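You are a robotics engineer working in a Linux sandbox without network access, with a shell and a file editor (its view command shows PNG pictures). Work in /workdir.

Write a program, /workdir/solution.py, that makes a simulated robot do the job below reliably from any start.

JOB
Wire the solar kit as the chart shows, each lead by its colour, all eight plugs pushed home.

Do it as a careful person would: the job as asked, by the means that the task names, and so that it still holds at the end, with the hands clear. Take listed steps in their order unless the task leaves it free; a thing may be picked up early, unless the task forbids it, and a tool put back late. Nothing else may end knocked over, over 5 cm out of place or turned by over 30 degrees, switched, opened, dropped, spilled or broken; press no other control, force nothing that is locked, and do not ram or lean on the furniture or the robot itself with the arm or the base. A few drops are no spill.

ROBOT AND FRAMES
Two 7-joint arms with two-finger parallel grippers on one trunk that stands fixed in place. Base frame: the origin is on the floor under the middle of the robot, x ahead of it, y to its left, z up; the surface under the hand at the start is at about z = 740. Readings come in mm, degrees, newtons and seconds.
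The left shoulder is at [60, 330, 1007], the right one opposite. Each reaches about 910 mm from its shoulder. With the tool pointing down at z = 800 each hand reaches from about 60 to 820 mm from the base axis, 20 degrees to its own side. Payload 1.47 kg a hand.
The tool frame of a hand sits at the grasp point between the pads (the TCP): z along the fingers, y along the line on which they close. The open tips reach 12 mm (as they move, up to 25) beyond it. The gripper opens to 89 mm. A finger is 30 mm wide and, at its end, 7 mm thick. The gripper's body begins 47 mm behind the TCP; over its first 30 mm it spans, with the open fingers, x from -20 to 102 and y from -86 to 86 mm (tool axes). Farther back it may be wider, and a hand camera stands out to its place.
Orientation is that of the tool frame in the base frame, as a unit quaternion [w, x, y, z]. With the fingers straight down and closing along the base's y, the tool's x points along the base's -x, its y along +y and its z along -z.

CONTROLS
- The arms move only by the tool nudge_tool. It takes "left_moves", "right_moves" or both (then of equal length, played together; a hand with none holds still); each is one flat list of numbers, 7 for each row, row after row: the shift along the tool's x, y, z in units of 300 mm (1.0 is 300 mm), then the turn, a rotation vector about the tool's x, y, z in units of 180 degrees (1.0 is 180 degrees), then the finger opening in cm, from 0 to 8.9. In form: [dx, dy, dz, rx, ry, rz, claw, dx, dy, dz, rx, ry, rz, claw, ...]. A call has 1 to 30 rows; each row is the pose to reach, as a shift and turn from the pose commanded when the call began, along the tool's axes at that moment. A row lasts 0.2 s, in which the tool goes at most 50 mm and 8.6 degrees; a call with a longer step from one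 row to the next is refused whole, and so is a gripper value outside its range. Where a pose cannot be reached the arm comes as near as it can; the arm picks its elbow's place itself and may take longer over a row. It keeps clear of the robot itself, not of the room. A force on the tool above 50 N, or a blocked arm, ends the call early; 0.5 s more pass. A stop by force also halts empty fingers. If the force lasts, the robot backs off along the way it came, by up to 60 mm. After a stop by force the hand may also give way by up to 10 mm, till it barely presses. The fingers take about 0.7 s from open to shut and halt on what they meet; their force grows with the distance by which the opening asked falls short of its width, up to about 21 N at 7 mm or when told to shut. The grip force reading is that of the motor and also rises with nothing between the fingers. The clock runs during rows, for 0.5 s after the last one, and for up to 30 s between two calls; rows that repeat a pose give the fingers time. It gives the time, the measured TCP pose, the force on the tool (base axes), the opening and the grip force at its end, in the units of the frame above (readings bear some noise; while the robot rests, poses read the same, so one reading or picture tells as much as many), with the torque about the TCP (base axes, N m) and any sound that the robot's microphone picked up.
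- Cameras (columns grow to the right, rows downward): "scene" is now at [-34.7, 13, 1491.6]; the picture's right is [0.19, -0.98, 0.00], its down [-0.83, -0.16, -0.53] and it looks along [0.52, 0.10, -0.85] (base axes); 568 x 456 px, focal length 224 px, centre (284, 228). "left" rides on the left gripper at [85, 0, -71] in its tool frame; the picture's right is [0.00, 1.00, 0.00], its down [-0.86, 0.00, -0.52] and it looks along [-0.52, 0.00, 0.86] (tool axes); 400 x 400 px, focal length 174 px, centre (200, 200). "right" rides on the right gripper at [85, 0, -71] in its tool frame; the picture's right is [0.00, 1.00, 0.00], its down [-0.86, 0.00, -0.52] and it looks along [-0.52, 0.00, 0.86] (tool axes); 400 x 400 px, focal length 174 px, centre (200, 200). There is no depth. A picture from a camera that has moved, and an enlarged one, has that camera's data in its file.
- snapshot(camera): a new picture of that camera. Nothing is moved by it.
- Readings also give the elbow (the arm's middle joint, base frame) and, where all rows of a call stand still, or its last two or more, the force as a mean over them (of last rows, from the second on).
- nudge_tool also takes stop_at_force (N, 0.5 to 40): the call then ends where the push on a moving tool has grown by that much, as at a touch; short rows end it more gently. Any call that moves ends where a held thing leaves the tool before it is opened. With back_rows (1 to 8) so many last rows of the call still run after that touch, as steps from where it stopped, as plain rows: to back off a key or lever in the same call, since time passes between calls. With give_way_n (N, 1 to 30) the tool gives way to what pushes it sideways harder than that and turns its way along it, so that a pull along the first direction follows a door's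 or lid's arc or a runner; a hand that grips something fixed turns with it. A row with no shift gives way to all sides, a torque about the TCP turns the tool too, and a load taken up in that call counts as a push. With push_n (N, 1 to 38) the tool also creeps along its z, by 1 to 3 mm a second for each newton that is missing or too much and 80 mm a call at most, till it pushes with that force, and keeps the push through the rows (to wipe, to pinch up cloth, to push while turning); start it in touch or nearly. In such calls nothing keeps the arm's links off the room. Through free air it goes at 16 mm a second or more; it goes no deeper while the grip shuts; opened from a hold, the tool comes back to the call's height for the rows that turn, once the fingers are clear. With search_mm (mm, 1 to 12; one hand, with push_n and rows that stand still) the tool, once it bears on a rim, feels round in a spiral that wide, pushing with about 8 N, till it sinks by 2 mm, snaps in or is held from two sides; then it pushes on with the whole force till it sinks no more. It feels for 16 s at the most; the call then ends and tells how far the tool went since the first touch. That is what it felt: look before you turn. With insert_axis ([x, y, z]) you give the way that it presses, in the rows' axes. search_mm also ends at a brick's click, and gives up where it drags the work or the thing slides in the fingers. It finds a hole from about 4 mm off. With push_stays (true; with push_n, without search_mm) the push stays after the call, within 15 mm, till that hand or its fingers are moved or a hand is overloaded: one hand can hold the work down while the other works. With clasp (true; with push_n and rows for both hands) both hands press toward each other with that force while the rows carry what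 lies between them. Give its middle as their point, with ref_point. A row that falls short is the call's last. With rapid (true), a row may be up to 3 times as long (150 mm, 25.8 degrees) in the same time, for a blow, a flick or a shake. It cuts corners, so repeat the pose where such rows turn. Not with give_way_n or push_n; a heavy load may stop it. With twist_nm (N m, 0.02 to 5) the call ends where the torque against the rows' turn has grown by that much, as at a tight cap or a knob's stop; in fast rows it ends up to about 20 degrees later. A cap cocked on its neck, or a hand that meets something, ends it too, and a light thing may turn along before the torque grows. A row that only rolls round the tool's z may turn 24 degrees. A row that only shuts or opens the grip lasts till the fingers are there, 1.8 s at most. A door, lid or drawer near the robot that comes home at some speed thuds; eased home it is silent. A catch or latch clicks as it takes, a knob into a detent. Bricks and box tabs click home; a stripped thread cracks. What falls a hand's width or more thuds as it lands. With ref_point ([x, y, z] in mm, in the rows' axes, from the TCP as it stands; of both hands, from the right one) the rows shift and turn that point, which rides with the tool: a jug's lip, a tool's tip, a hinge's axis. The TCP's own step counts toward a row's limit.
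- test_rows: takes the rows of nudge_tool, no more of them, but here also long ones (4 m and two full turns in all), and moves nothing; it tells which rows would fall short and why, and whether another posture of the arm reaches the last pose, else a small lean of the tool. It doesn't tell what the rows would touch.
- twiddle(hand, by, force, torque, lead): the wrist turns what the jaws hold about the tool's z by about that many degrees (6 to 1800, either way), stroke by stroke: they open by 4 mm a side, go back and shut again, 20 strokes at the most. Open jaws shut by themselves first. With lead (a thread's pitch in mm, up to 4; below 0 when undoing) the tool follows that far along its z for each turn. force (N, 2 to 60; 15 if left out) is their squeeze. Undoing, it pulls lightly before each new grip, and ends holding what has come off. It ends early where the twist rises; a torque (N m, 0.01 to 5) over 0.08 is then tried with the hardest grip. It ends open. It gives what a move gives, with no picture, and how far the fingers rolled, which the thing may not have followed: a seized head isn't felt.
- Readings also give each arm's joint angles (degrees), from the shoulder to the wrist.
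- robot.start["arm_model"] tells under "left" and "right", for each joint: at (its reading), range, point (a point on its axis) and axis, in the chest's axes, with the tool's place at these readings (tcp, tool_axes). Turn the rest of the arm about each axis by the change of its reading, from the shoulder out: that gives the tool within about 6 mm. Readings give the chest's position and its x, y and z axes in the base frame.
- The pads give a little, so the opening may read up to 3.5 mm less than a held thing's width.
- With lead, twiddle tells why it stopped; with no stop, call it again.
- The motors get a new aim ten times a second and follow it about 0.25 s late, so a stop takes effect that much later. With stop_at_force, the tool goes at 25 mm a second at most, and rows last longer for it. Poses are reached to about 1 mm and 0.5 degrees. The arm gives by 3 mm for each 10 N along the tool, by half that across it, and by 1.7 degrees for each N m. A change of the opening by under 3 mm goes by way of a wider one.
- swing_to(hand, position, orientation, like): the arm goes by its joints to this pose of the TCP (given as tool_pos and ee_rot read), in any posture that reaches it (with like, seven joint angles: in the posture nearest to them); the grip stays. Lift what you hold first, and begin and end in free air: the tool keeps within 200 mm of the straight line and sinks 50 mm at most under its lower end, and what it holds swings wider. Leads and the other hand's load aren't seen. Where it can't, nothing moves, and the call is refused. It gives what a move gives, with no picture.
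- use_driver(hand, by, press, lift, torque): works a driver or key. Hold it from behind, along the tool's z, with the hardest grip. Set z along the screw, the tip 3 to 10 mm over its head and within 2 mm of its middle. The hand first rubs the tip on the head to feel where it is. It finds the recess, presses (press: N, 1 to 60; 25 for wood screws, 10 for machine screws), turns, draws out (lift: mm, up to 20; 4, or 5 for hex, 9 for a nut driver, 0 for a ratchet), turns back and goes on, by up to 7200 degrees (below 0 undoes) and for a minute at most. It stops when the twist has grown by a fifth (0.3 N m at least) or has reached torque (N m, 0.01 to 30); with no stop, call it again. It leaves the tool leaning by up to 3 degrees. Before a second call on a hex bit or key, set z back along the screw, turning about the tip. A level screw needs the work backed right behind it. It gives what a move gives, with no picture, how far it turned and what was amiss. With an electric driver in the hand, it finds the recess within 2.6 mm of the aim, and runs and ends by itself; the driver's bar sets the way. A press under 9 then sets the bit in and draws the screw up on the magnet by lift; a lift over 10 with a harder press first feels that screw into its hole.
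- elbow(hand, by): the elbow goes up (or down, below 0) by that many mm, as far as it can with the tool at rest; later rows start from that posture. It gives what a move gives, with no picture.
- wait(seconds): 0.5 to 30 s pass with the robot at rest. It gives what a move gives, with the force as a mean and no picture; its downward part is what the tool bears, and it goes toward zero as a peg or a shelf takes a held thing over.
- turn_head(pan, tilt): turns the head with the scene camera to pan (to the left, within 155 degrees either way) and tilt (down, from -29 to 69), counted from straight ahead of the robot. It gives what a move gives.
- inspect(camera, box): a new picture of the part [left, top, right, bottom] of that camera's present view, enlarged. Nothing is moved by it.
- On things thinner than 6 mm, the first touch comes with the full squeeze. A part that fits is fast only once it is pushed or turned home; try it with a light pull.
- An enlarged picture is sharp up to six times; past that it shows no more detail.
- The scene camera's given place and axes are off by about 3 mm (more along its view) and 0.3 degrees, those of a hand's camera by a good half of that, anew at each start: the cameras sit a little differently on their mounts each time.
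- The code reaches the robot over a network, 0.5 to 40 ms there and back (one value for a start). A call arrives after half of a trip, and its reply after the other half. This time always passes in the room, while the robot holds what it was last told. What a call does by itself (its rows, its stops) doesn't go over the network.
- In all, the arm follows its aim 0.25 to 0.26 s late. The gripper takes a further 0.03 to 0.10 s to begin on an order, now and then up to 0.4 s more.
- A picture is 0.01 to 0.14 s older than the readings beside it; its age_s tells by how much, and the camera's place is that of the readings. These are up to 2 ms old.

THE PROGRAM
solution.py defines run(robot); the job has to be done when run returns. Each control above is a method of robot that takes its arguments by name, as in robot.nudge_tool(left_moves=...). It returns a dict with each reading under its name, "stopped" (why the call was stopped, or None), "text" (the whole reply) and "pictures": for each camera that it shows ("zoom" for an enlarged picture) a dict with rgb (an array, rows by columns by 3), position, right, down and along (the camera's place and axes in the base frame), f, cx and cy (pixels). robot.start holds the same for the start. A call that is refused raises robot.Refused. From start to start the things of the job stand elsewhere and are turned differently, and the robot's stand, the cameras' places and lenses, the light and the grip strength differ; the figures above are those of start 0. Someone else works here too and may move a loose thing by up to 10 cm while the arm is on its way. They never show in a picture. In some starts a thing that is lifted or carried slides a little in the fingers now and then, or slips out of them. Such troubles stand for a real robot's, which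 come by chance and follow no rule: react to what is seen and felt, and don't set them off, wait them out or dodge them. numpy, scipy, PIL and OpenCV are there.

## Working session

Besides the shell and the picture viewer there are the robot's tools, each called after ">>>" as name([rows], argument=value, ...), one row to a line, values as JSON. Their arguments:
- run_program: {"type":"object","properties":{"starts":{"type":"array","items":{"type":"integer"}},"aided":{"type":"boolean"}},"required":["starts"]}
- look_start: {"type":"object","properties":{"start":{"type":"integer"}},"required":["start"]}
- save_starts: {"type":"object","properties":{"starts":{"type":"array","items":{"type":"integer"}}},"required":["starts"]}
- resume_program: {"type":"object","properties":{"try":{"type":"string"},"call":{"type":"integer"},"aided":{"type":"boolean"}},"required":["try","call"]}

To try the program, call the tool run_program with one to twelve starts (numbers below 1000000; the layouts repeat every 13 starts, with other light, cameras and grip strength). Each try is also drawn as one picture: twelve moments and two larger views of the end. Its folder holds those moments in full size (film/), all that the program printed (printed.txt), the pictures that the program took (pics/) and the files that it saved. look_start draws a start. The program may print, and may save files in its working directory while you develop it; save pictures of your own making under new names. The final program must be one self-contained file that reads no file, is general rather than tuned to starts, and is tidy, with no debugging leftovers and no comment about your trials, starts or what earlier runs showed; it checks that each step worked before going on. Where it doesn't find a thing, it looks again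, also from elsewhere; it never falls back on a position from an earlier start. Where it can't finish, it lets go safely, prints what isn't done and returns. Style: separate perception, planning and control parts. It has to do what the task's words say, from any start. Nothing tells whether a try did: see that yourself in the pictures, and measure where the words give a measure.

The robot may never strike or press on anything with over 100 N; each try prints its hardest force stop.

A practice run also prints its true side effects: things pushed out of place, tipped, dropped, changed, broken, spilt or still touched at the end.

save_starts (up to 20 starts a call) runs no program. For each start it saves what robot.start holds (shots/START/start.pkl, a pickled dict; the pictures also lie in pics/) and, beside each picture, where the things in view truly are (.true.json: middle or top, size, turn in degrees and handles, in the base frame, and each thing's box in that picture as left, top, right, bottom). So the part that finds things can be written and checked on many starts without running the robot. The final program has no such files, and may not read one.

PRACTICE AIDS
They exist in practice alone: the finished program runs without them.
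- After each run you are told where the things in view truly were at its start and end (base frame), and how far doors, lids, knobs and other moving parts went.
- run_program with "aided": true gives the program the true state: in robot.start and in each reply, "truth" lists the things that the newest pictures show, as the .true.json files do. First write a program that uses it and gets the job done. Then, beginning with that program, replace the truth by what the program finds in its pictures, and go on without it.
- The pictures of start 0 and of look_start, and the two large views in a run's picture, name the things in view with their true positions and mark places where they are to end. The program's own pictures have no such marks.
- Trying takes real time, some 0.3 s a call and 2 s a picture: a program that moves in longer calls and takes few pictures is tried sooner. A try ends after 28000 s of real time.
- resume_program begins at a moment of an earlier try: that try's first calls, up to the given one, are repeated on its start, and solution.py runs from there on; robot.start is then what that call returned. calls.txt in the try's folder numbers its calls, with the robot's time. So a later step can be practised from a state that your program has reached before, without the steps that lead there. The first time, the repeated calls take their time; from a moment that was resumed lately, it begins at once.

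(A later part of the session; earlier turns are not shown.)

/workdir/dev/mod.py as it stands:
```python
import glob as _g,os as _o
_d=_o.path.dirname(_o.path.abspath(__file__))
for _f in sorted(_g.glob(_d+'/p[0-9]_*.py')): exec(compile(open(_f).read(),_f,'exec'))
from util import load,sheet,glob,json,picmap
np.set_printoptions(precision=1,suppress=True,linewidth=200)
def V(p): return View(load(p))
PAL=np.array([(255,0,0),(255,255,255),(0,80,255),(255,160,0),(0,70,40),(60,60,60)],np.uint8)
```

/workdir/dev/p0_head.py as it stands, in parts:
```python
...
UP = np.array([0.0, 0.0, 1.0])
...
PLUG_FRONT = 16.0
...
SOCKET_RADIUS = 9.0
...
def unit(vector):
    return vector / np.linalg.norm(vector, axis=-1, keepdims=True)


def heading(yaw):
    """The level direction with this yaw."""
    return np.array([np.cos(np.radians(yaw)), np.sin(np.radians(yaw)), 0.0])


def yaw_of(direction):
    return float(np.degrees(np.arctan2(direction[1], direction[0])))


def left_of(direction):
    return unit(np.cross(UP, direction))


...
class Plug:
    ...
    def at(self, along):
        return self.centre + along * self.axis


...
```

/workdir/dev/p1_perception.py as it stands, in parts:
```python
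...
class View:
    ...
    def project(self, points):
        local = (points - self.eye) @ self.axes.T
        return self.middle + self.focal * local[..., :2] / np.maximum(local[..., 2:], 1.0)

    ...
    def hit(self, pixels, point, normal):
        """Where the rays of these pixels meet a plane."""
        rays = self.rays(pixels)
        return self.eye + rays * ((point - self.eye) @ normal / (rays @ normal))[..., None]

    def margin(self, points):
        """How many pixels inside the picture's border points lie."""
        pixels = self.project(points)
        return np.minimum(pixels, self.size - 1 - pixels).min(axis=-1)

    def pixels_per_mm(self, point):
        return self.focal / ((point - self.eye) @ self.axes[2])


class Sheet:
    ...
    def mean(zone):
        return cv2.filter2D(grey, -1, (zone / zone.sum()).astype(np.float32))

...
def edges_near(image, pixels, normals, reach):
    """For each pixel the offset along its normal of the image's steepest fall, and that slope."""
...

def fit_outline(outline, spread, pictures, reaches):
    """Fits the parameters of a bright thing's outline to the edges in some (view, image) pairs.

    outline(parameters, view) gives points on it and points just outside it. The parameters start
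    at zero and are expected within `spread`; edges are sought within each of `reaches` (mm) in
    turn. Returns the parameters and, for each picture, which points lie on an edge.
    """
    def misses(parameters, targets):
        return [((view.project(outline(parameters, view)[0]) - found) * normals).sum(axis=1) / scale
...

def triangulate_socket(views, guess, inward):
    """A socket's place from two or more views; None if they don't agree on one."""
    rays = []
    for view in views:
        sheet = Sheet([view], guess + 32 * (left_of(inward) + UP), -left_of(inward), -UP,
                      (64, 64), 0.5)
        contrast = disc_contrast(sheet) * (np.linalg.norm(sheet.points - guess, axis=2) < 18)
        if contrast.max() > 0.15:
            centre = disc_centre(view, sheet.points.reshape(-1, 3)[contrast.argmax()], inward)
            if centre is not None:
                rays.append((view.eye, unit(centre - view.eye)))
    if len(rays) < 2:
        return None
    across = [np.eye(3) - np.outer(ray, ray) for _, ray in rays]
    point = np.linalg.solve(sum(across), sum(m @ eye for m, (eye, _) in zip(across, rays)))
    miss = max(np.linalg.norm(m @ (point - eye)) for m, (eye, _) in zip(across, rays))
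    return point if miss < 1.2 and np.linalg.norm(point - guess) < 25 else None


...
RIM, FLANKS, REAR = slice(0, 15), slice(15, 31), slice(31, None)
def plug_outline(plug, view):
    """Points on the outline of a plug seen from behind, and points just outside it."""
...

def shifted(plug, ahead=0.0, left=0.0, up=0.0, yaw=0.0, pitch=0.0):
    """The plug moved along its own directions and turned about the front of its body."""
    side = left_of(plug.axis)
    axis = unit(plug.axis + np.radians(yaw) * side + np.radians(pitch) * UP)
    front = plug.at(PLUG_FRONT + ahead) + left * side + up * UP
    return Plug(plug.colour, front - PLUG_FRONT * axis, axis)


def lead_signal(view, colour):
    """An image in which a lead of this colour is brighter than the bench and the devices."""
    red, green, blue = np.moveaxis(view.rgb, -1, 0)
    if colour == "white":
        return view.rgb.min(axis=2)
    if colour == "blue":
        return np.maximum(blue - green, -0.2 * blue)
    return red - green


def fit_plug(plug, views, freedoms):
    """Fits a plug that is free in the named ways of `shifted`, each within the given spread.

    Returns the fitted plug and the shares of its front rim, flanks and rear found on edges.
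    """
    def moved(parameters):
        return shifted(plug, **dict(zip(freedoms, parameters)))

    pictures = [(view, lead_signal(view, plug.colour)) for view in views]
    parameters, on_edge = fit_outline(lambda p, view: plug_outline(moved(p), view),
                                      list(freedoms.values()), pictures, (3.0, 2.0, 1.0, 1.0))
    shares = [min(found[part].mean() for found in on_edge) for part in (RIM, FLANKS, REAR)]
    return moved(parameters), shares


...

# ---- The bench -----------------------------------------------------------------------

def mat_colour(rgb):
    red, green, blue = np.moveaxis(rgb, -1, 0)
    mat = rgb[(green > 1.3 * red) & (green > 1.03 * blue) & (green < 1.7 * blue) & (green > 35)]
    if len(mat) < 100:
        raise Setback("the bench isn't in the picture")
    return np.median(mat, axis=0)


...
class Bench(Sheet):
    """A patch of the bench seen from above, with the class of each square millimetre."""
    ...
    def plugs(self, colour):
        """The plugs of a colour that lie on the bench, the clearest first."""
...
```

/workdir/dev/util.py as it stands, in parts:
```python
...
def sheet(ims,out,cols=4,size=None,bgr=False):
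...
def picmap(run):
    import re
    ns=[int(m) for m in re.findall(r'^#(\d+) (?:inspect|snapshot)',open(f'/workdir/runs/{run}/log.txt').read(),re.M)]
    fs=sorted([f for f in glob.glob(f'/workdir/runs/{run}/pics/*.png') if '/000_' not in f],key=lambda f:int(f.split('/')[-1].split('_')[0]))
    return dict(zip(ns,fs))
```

View /workdir/v.png

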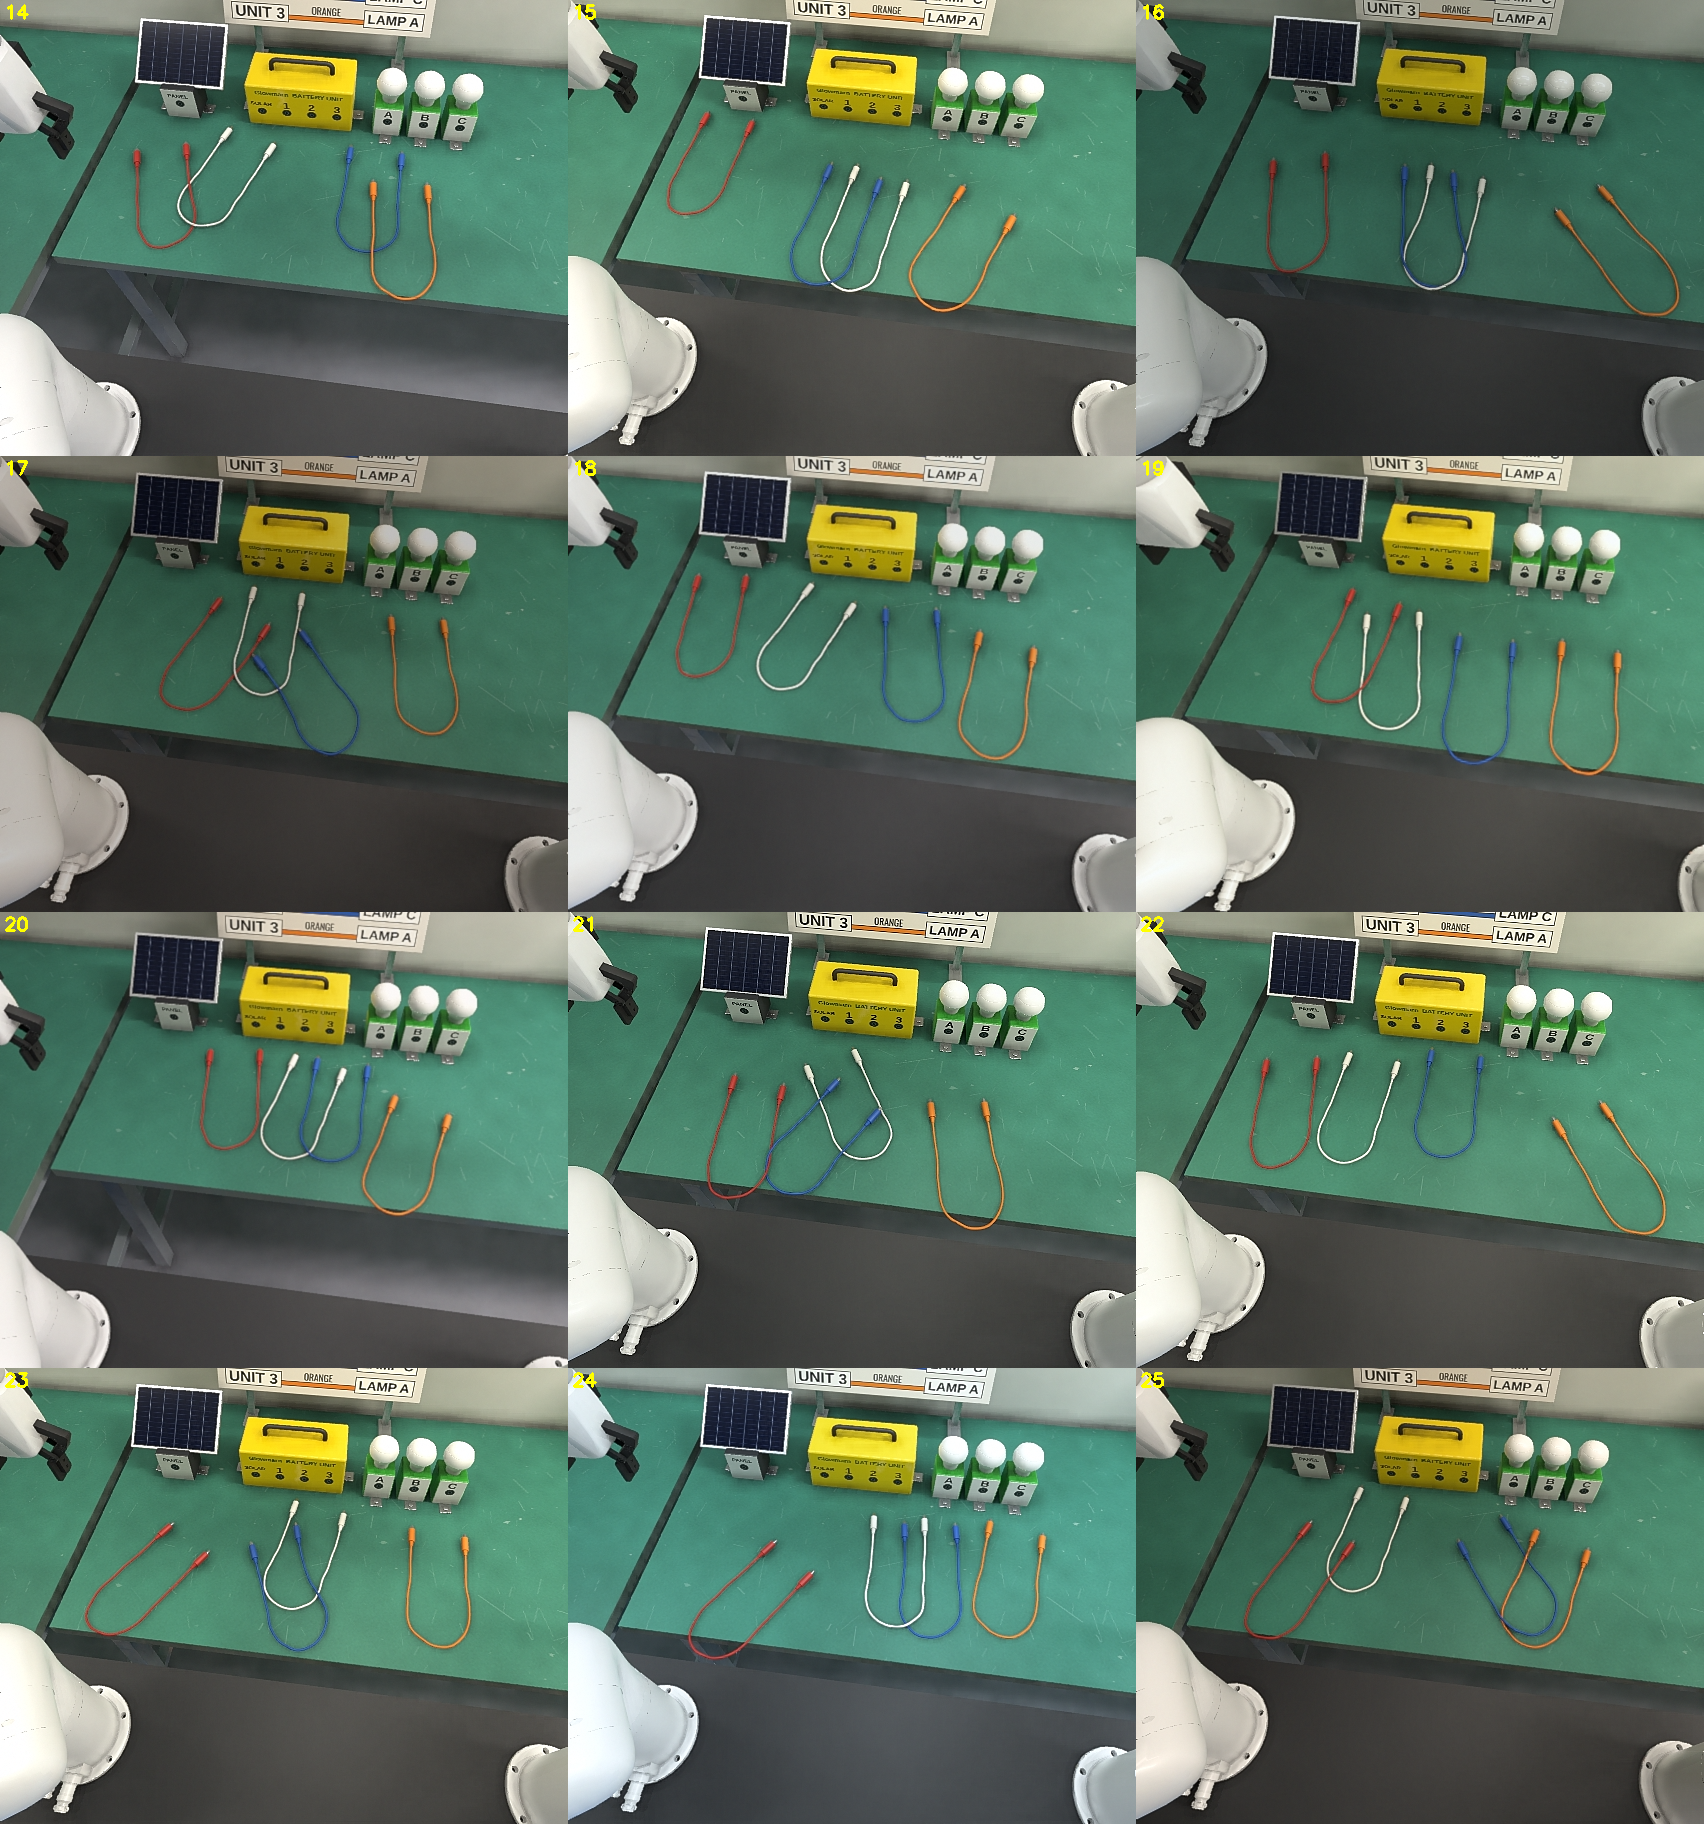

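```bash
cd /workdir/dev; cat > t7.py <<'E'
from mod import *
import re
run='009_start17';m=picmap(run)
print(open(f'../runs/{run}/log.txt').read().split('#195')[0].split('>> plug_in')[-1][:300])
ims=[]
for n in (195,200):
    v=V(m[n])
    c=v.hit(v.middle,746*UP,UP)
    B=Bench(v,c,heading(0),(130,130))
    print(mat_colour(B.rgb),[ (p.centre,yaw_of(p.axis)) for p in B.plugs('orange')],[ (p.centre,yaw_of(p.axis)) for p in B.plugs('red')])
    print(np.median(B.rgb[(B.classes==3)|(B.classes==0)],axis=0)/mat_colour(B.rgb))
    ims+=[v.rgb.astype(np.uint8),cv2.resize(PAL[B.classes],(400,400),interpolation=0)]
sheet(ims,'../v.png',4)
E
python t7.py
```

```text
 [., right, Task(Plug(orange [ 392.8 -154.5  746. ] yaw 52.5 pitch 0.0) -> A)]
#194 nudge r t198.0 n10 [ 337.5 -133.9  836. ] F [ 0.1 -1.   0.3] w 22.6 0.0 J [  97  -53  -75  160  -71   46 -152]  

[ 67.1 118.5  94.8] [(array([ 396.1, -153.1,  746. ]), -135.0)] []
[3.2 1.  0.4]
[ 67.3 118.9  95. ] [(array([ 397. , -151.5,  746. ]), -127.50000000000001)] []
[3.2 1.  0.4]
```

View /workdir/v.png

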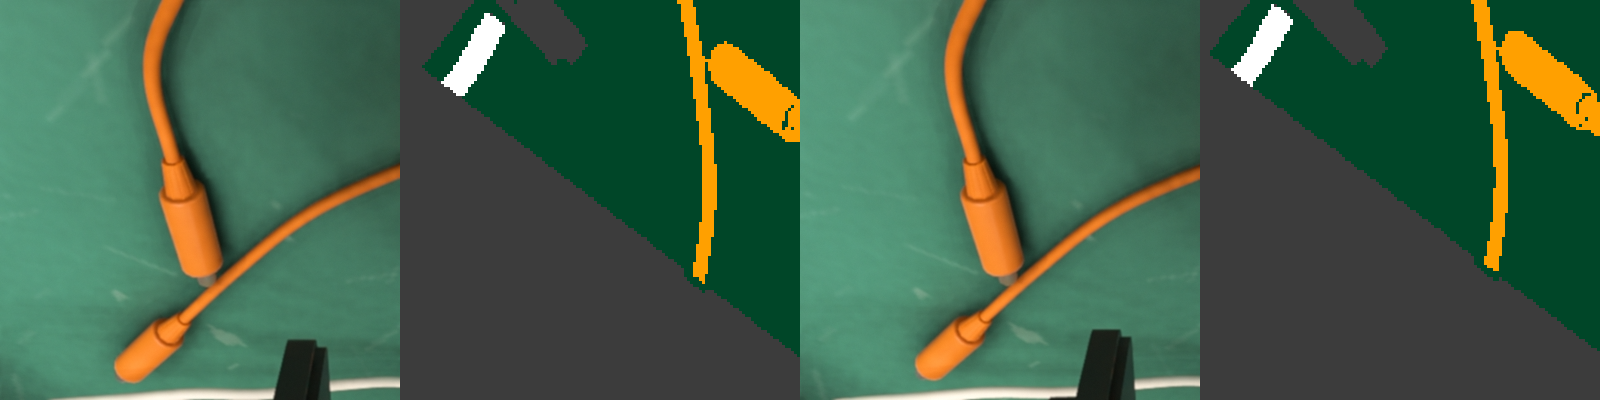

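```bash
cd /workdir/dev; mkdir -p old; cp p?_*.py old/; python - <<'E'
s=open('p1_perception.py').read()
a=s.index('def fit_outline(');b=s.index('def triangulate_socket(')
s=s[:a]+'''def fit_outline(outline, count, pictures, reaches):
    """Fits the parameters of a bright thing's outline to the edges in some (view, image) pairs.

    outline(parameters, view) gives points on it and points just outside it. Its `count`
    parameters are expected between -1 and 1; edges are sought within each of `reaches` (mm) in
    turn. Returns the parameters and, for each picture, which points lie on an edge.
    """
    def misses(parameters, targets):
        return [((view.project(outline(parameters, view)[0]) - found) * normals).sum(axis=1) / scale
                for view, found, normals, scale, _ in targets]

    def residuals(parameters, targets, slack):
        miss = np.concatenate(misses(parameters, targets)) * np.hstack([t[-1] for t in targets])
        forgiving = slack * np.sign(miss) * np.sqrt(np.log1p((miss / slack) ** 2))
        return np.concatenate([forgiving, 0.3 * parameters])

    parameters = np.zeros(count)
    for reach in reaches:
        targets = []
        for view, image in pictures:
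            points, outside = outline(parameters, view)
            pixels, scale = view.project(points), view.pixels_per_mm(points.mean(axis=0))
            normals = unit(view.project(outside) - pixels)
            offsets, strengths = edges_near(image, pixels, normals, reach * scale)
            usable = (strengths > 2) & (view.margin(points) > reach * scale + 3)
            targets.append((view, pixels + offsets[:, None] * normals, normals, scale, usable))
        parameters = least_squares(residuals, parameters, args=(targets, reach / 5), max_nfev=20).x
    on_edge = [target[-1] & (np.abs(miss) < max(0.4, 0.6 / target[3]))
               for miss, target in zip(misses(parameters, targets), targets)]
    return parameters, on_edge


def disc_centre(view, guess, inward, degrees=360):
    """A socket's centre in the plane of a guess, from the top of its rim; None if unclear."""
    plane = np.array([left_of(inward), UP])
    angles = np.radians(np.arange(5, degrees, 10) - degrees / 2)
    rim = SOCKET_RADIUS * np.column_stack([np.sin(angles), np.cos(angles)]) @ plane

    def outline(parameters, _):
        points = guess + 3 * parameters[:2] @ plane + rim * (1 + 0.05 * parameters[2])
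        return points, points + 0.01 * rim

    if view.margin(guess + 1.5 * rim).min() < 0:
        return None
    parameters, (on_edge,) = fit_outline(outline, 3, [(view, -view.rgb.max(axis=2))], (2.0, 1.0))
    return guess + 3 * parameters[:2] @ plane if on_edge.mean() > 0.6 else None


'''+s[b:]
a=s.index('def shifted(');b=s.index('def lead_signal(')
s=s[:a]+s[b:]
a=s.index('def fit_plug(');b=s.index('# ---- The bench')
s=s[:a]+'''def fit_plug(plug, views, shifts, yaw, pitch):
    """Fits a plug that may be off by about these vectors, and by these turns about its front.

    Returns the fitted plug and the shares of its front rim, flanks and rear found on edges.
    """
    turns = np.radians([yaw * left_of(plug.axis), pitch * UP])

    def moved(parameters):
        axis = unit(plug.axis + parameters[:2] @ turns)
        front = plug.at(PLUG_FRONT) + parameters[2:] @ np.array(shifts)
        return Plug(plug.colour, front - PLUG_FRONT * axis, axis)

    pictures = [(view, lead_signal(view, plug.colour)) for view in views]
    parameters, on_edge = fit_outline(lambda values, view: plug_outline(moved(values), view),
                                      2 + len(shifts), pictures, (3.0, 2.0, 1.0, 1.0))
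    shares = [np.mean([found[part] for found in on_edge]) for part in (RIM, FLANKS, REAR)]
    return moved(parameters), shares


def measure_lying_plug(guess, views):
    """The exact pose of a plug on the bench, or None; two views also give its height."""
    shifts = [5 * heading(yaw_of(guess.axis)), 5 * left_of(guess.axis)]
    if len(views) > 1:
        shifts.append(5 * UP)
    plug, (rim, flanks, rear) = fit_plug(guess, views, shifts, yaw=10, pitch=3 * len(views))
    return plug if flanks > 0.45 and rim + rear > 0.7 else None


def measure_held_plug(expected, view):
    """The pose of a plug between the fingers; None if it is far from the expected one."""
    left = left_of(expected.axis)
    across_sight = unit(np.cross(left, expected.centre - view.eye))
    plug, (rim, _, rear) = fit_plug(expected, [view], [3 * left, 3 * across_sight], yaw=0.5, pitch=1)
    return plug if rim > 0.3 and rear > 0.3 else None


def measure_plugged_plug(seated, view):
    """The pose of a plug in its socket and the socket's mouth; None if they aren't seen."""
    mouth = disc_centre(view, seated.at(PLUG_FRONT), seated.axis, degrees=180)
    if mouth is None:
        return None
    guess = Plug(seated.colour, mouth - (PLUG_FRONT + 1) * seated.axis, seated.axis)
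    plug, (rim, flanks, _) = fit_plug(guess, [view], [5 * seated.axis, left_of(seated.axis)],
                                      yaw=4, pitch=6)
    return (plug, mouth) if rim > 0.3 and flanks > 0.45 else None


'''+s[b:]
open('p1_perception.py','w').write(s)
E
cat > t8.py <<'E'
from mod import *
import re,sys
def mk(c,p,y,pi):
    y,pi=np.radians(float(y)),np.radians(float(pi))
    return Plug(c,np.array(p.split(),float),np.array([np.cos(y)*np.cos(pi),np.sin(y)*np.cos(pi),np.sin(pi)]))
_f=fit_plug;last=[None]
def fit_plug(*a,**k):
    r=_f(*a,**k);last[0]=r;return r
pit=lambda p:np.degrees(np.arcsin(p.axis[2]))
for run in sys.argv[2:]:
    L=open(f'../runs/{run}/log.txt').read().split('\n');m=picmap(run);ctx='';ns=[]
    for i,l in enumerate(L):
        if l.startswith('>> '): ctx=l.split()[1]
        g=re.match(r'#(\d+) inspect (left|right)',l)
        if g: ns.append(int(g[1]))
        g=re.match(r'  = fit_plug \[Plug\((\w+) \[(.*?)\] yaw (\S+) pitch (\S+)\), \[(.*?)\], ',l)
        if not g: continue
        p=mk(*g.groups()[:4])
        T=[(np.array(eval(t[1])),float(t[2]),t[3]) for t in re.findall(r'(\w) (\[.*?\]) y(\S+) t(\w+)',L[i-1]) if t[0]==g[1][0]]
        t=min(T,key=lambda t:np.linalg.norm(t[0]-p.centre)) if T else (np.zeros(3),0,'90')
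        kind='two' if g[5]=='., .' else 'gap' if ctx=='secure' else 'held' if p.centre[2]>770 else 'one'
        if kind!=sys.argv[1]: continue
        if kind=='gap':
            seated=Plug(p.colour,p.at(2),p.axis);r=measure_plugged_plug(seated,V(m[ns[-1]]))
            print(ns[-1],p.colour,t[0],'gap',None if r is None else '%.2f'%((r[1]-r[0].at(16))@p.axis),None if r is None else r[1]-seated.at(16),np.array(last[0][1]))
        if kind=='held':
            r=measure_held_plug(p,V(m[ns[-1]]));q=last[0][0]
            print(ns[-1],p.colour,r is not None,'exp-true',p.centre-t[0],'tip move',q.at(24)-p.at(24),'pitch %.1f %.1f'%(pit(p),pit(q)),90-int(t[2]),np.array(last[0][1]))
        if kind in('two','one'):
            r=measure_lying_plug(p,[V(m[n]) for n in ns[-(2 if kind=='two' else 1):]]);q=last[0][0]
            print(ns[-1],p.colour,r is not None,'fit-true',q.centre-t[0],'yaw %.0f'%(yaw_of(q.axis)-t[1]),'pitch %.1f'%pit(q),90-int(t[2]),np.array(last[0][1]))
E
for k in gap held; do echo $k; python t8.py $k 009_start14 009_start17; done
```

```text
gap
heldTraceback (most recent call last):
  File "/workdir/dev/t8.py", line 25, in <module>
    print(ns[-1],p.colour,t[0],'gap',None if r is None else '%.2f'%((r[1]-r[0].at(16))@p.axis),None if r is None else r[1]-seated.at(16),np.array(last[0][1]))
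                                                                                                                                                  ~~~~~~~^^^
TypeError: 'NoneType' object is not subscriptable
Traceback (most recent call last):
  File "/workdir/dev/t8.py", line 27, in <module>
    r=measure_held_plug(p,V(m[ns[-1]]));q=last[0][0]
                                          ~~~~~~~^^^
TypeError: 'NoneType' object is not subscriptable
```

```bash
cd /workdir/dev; for k in one two; do echo $k; python t8.py $k 009_start14 009_start17; done
```

```text
one
twoTraceback (most recent call last):
  File "/workdir/dev/t8.py", line 30, in <module>
    r=measure_lying_plug(p,[V(m[n]) for n in ns[-(2 if kind=='two' else 1):]]);q=last[0][0]
                                                                                 ~~~~~~~^^^
TypeError: 'NoneType' object is not subscriptable
Traceback (most recent call last):
  File "/workdir/dev/t8.py", line 30, in <module>
    r=measure_lying_plug(p,[V(m[n]) for n in ns[-(2 if kind=='two' else 1):]]);q=last[0][0]
                                                                                 ~~~~~~~^^^
TypeError: 'NoneType' object is not subscriptable
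```

```bash
cd /workdir/dev; sed -i 's/^_f=fit_plug;last=\[None\]/import mod\n_f=fit_plug;last=[None]/; s/^pit=lambda/mod.fit_plug=fit_plug\npit=lambda/' t8.py; sed -i 's/np.array(last\[0\]\[1\])/np.round(100*np.array(last[0][1])).astype(int)/g' t8.py; for k in gap held one two; do echo $k; python t8.py $k 009_start14 009_start17 | sed 's/  */ /g'; done
```

```text
gap
542 orange [621. 59. 781.] gap 1.22 [-0. 0.5 -0. ] [100 100 100]
613 red [624. 380. 782.] gap -1.32 [-0. 0.1 0.2] [100 100 100]
615 red [624. 210. 782.] gap -1.53 [ 0. -0.1 -0.4] [100 100 100]
617 white [624. 160. 782.] gap -1.60 [ 0. -0. -0.5] [100 100 95]
619 blue [623. 109. 781.] gap -1.12 [ 0. -0. 0.3] [100 88 80]
622 orange [621. 59. 782.] gap 1.17 [-0. 0.1 0.3] [100 100 100]
624 orange [624. -40. 782.] gap -1.70 [-0. 0.4 0.4] [100 100 100]
626 white [ 623. -110. 783.] gap -1.30 [ 0. -0.1 -0.2] [100 100 70]
628 blue [ 624. -179. 782.] gap -1.25 [ 0. -0.2 -0.3] [100 100 100]
414 red [524. 330. 782.] gap -1.53 [-0. -0. 0.1] [100 100 100]
416 red [523. 160. 782.] gap -1.47 [-0. -0.2 -0.3] [100 100 100]
418 white [524. 110. 782.] gap -1.82 [-0. -0. -0.2] [100 100 85]
420 blue [524. 60. 782.] gap -1.80 [ 0. 0. -0.5] [100 100 100]
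424 orange [524. 10. 782.] gap -1.92 [-0. -0.1 0.3] [100 100 95]
426 orange [524. -90. 782.] gap -1.99 [ 0. 0.3 -0.2] [100 100 100]
428 white [ 523. -160. 782.] gap -1.44 [ 0. 0.2 -0. ] [100 100 60]
430 blue [ 523. -230. 783.] gap -1.68 [ 0. 0.2 -0.3] [100 100 100]
held
24 white True exp-true [-0.9 0.4 -1.9] tip move [0.1 0.9 0.2] pitch 0.4 0.5 -2 [100 50 60]
58 blue True exp-true [-0.2 0.4 -2.3] tip move [-0.1 0.9 -0.1] pitch 0.2 0.1 0 [100 44 90]
92 red True exp-true [ 0.3 0.9 -2.3] tip move [0. 0.1 0. ] pitch 0.3 0.5 0 [100 31 85]
128 blue True exp-true [-2.8 0. 1.4] tip move [ 0. -0.3 0. ] pitch -0.1 -0.0 -1 [100 50 85]
162 red True exp-true [ 0.8 -0.1 -2.3] tip move [-0. 1. 0.1] pitch 0.3 1.0 -1 [100 38 95]
197 orange True exp-true [-4.4 0.4 1.3] tip move [ 0. -1.9 -0.1] pitch -0.0 -0.7 0 [100 31 80]
221 orange True exp-true [-1.8 0.5 -0.2] tip move [ 0.2 -1. 0.2] pitch -0.1 -0.7 1 [100 31 95]
303 white True exp-true [-1.6 0.3 -0.8] tip move [ 0.2 -1. 0.3] pitch -0.1 -0.4 2 [93 50 40]
325 orange True exp-true [-2.2 0.6 1. ] tip move [-0.3 -0.9 -0.7] pitch 0.0 -0.4 0 [100 31 90]
341 orange True exp-true [-2.5 0.1 1.2] tip move [-0.2 -0.7 -0.3] pitch 0.1 0.7 -1 [100 38 90]
395 white True exp-true [-3.4 -1.1 1.2] tip move [-0. 0.4 0.1] pitch -11.8 -10.7 8 [100 44 35]
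411 white False exp-true [-2.5 -0.1 1. ] tip move [-0.1 -0.1 -0.3] pitch 0.2 0.0 -1 [87 44 15]
492 orange True exp-true [-1.5 0.1 0.9] tip move [-0.5 -0.6 -0.8] pitch -0.0 -0.1 0 [100 31 90]
519 orange True exp-true [-2.8 0.2 0.6] tip move [ 0.1 -0.6 0. ] pitch 4.4 4.1 -4 [80 19 90]
589 white True exp-true [-3.3 -0.3 0.1] tip move [ 0.1 0. -0. ] pitch 0.2 -0.7 0 [100 38 35]
24 white True exp-true [-1. 0.4 -2.8] tip move [-0.2 0.9 -0.5] pitch -0.2 -1.3 1 [100 50 40]
58 white False exp-true [-2.9 -0.7 2. ] tip move [-0.1 -1.9 -0.1] pitch 0.1 -0.1 0 [93 56 30]
93 orange True exp-true [-3.7 -0.2 2.6] tip move [-0.1 -2.5 -0.3] pitch -0.0 -0.9 0 [100 25 80]
127 red True exp-true [-1.1 0.6 -3.6] tip move [0.1 1.3 0. ] pitch 0.2 -0.1 0 [100 44 90]
159 red True exp-true [-1.4 0.4 -2.4] tip move [0.1 1. 0.1] pitch 0.4 -0.0 0 [100 50 100]
223 orange True exp-true [-2.4 -0.1 1.5] tip move [-0. -2.4 -0.2] pitch 0.1 -1.1 1 [100 38 90]
258 orange True exp-true [ 1.6 0. -2.6] tip move [-0.7 1.4 -1. ] pitch 0.2 1.2 0 [100 44 95]
275 orange True exp-true [-2.1 -0.1 1.2] tip move [-0.2 -2.5 -0.4] pitch 0.0 -0.8 1 [100 19 95]
293 orange True exp-true [-2.7 -0.3 1.7] tip move [ 0.4 -2.3 0.9] pitch 0.1 1.3 -2 [100 25 90]
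339 blue True exp-true [ 0.5 0.5 -2.4] tip move [-0.4 1.4 -0.6] pitch 0.0 0.1 0 [100 38 95]
389 blue True exp-true [-1.1 0.7 1.4] tip move [-0.4 -3.5 -0.7] pitch 0.0 -0.1 0 [100 56 95]
one
15 white True fit-true [-1.4 0.5 0.3] yaw 1 pitch -1.0 0 [100 100 85]
51 blue True fit-true [-2. 0.5 0.7] yaw 1 pitch -2.4 0 [100 100 100]
83 red True fit-true [-3.4 1.1 0.6] yaw -2 pitch -2.3 0 [100 100 100]
120 blue True fit-true [-2.5 -1. 0. ] yaw 0 pitch -0.2 0 [100 100 100]
155 red True fit-true [-2.6 1.7 0.6] yaw -0 pitch -2.1 0 [100 100 100]
188 orange True fit-true [-2.3 -1. -0.5] yaw 1 pitch 1.6 0 [100 100 95]
205 orange True fit-true [-1.2 0.1 -0.3] yaw -0 pitch 1.0 0 [100 100 90]
212 orange True fit-true [-1.2 0.4 -0.3] yaw -0 pitch 1.2 0 [100 100 90]
294 white True fit-true [-1.4 -0.2 -0.3] yaw 0 pitch 1.2 0 [100 100 85]
311 white True fit-true [-2.4 -0.2 -0.3] yaw 1 pitch 1.0 0 [100 100 80]
316 orange True fit-true [ 0.7 0.6 -0.4] yaw -181 pitch 1.3 0 [100 100 85]
334 orange True fit-true [-0.9 1. -0.2] yaw -180 pitch 0.9 0 [100 100 95]
365 white True fit-true [-2.3 -0.1 -0.2] yaw 0 pitch 0.9 0 [100 100 90]
387 white True fit-true [-2. 1.6 -3.4] yaw 4 pitch -2.2 19 [100 62 20]
403 white True fit-true [-1.3 0.5 -0.4] yaw -1 pitch 1.4 0 [100 100 90]
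433 orange False fit-true [-0.4 -2.9 -2.4] yaw 38 pitch -9.2 23 [93 44 30]
438 orange True fit-true [ 1.2 -2.6 -4.9] yaw 45 pitch -0.2 23 [100 56 15]
463 orange True fit-true [-0.3 -2.6 -2.9] yaw 52 pitch -7.4 23 [87 50 35]
468 orange False fit-true [ 3.5 3.5 -4.7] yaw 55 pitch -1.2 23 [ 0 56 45]
484 orange True fit-true [ 1.3 -0.2 -0.3] yaw -178 pitch 1.1 0 [100 100 70]
510 orange True fit-true [ 1.2 -1.7 -3.3] yaw -156 pitch 4.6 -7 [100 100 30]
559 white True fit-true [-1. 3.2 -4.6] yaw 32 pitch -1.5 24 [100 56 5]
564 white True fit-true [-0.7 3.4 -4.6] yaw 30 pitch -1.5 24 [100 50 5]
581 white True fit-true [-1.9 -1.1 -0.4] yaw -0 pitch 1.3 0 [100 100 75]
15 white True fit-true [-4.1 3. 0.6] yaw -1 pitch -2.3 0 [100 100 90]
51 white True fit-true [ 0.6 -4. -0.7] yaw 1 pitch 2.4 0 [100 88 40]
86 orange True fit-true [ 0.5 -3.9 -1. ] yaw 2 pitch 3.6 0 [100 100 75]
119 red True fit-true [-3.9 1.2 0.7] yaw 1 pitch -2.6 0 [100 100 100]
152 red True fit-true [-3.9 0.5 0.7] yaw 1 pitch -2.6 0 [100 100 100]
215 orange True fit-true [ 0.7 -1.6 -0.8] yaw -1 pitch 2.9 0 [100 100 80]
249 orange True fit-true [-3.9 -1.5 0.6] yaw -2 pitch -2.1 0 [100 100 100]
266 orange True fit-true [ 0.6 -1.9 -0.9] yaw -1 pitch 3.1 0 [100 100 80]
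284 orange True fit-true [ 0.2 -3.7 -0.9] yaw 1 pitch 3.1 0 [100 100 75]
331 blue True fit-true [-4.7 1. 0.8] yaw -2 pitch -2.9 0 [100 100 100]
380 blue True fit-true [-0.8 -2.1 -0.3] yaw -0 pitch 1.2 0 [100 100 85]
two
17 white True fit-true [-0. 0.8 -1.5] yaw 0 pitch -0.8 0 [ 97 100 85]
53 blue True fit-true [ 0.4 1.7 -2.1] yaw -0 pitch -0.0 0 [100 100 100]
85 red True fit-true [-1.1 1.9 -1.8] yaw -0 pitch -0.2 0 [100 100 98]
122 blue True fit-true [-3.4 -1.4 0.9] yaw 0 pitch -0.9 0 [100 100 100]
157 red True fit-true [ 0.3 2. -2.6] yaw 0 pitch 0.4 0 [100 100 100]
190 orange True fit-true [-3.5 -0.6 0.9] yaw -0 pitch -0.4 0 [100 100 95]
207 orange True fit-true [-2.5 -0.4 0.6] yaw 0 pitch -0.9 0 [ 67 100 98]
214 orange True fit-true [-1.3 0.4 -0.2] yaw -0 pitch 1.0 0 [100 100 98]
296 white True fit-true [-0.8 -0.4 -0.8] yaw 0 pitch 1.7 0 [100 100 85]
318 orange True fit-true [-0.4 1.8 1.2] yaw -180 pitch -0.5 0 [100 100 100]
336 orange True fit-true [-2.7 1.3 1.2] yaw -180 pitch -1.2 0 [ 90 100 100]
389 white True fit-true [-3.1 -0.4 1.3] yaw 11 pitch -19.4 19 [100 100 92]
405 white True fit-true [-2.8 0.6 0.8] yaw -1 pitch -0.2 0 [100 100 90]
486 orange True fit-true [1.7 0.3 0.6] yaw -178 pitch 0.0 0 [100 100 72]
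512 orange True fit-true [-2.6 -1.3 -0.1] yaw -155 pitch 7.6 -7 [100 100 92]
566 white False fit-true [4.3 4.5 1.9] yaw -14 pitch -11.7 0 [67 31 12]
583 white True fit-true [-2.5 -0.9 0.4] yaw -1 pitch 0.4 0 [100 100 88]
17 white True fit-true [-1.2 1.6 -2.7] yaw 0 pitch 0.4 0 [100 100 90]
53 white True fit-true [-2.5 -2.7 2.3] yaw -0 pitch 0.4 0 [100 100 88]
88 orange True fit-true [-2.6 -2.6 2.4] yaw 0 pitch 0.2 0 [100 100 92]
121 red True fit-true [ 0. 1.5 -3.3] yaw -0 pitch 0.7 0 [100 100 100]
154 red True fit-true [-0.4 0.7 -3. ] yaw -0 pitch 0.3 0 [100 100 100]
217 orange True fit-true [-2.4 -2.5 1.9] yaw 0 pitch 0.2 0 [ 83 100 100]
251 orange True fit-true [-2.6 0.9 -2.6] yaw -1 pitch 0.2 0 [100 100 100]
268 orange True fit-true [-1.8 -2.3 1.5] yaw -1 pitch 1.1 0 [100 100 98]
286 orange True fit-true [-2.5 -2.5 2. ] yaw -1 pitch 0.5 0 [100 100 92]
333 blue True fit-true [-1.5 1.6 -2.9] yaw -0 pitch 0.1 0 [100 100 100]
382 blue True fit-true [-3. -1.3 1.8] yaw 0 pitch -0.1 0 [100 100 100]
```

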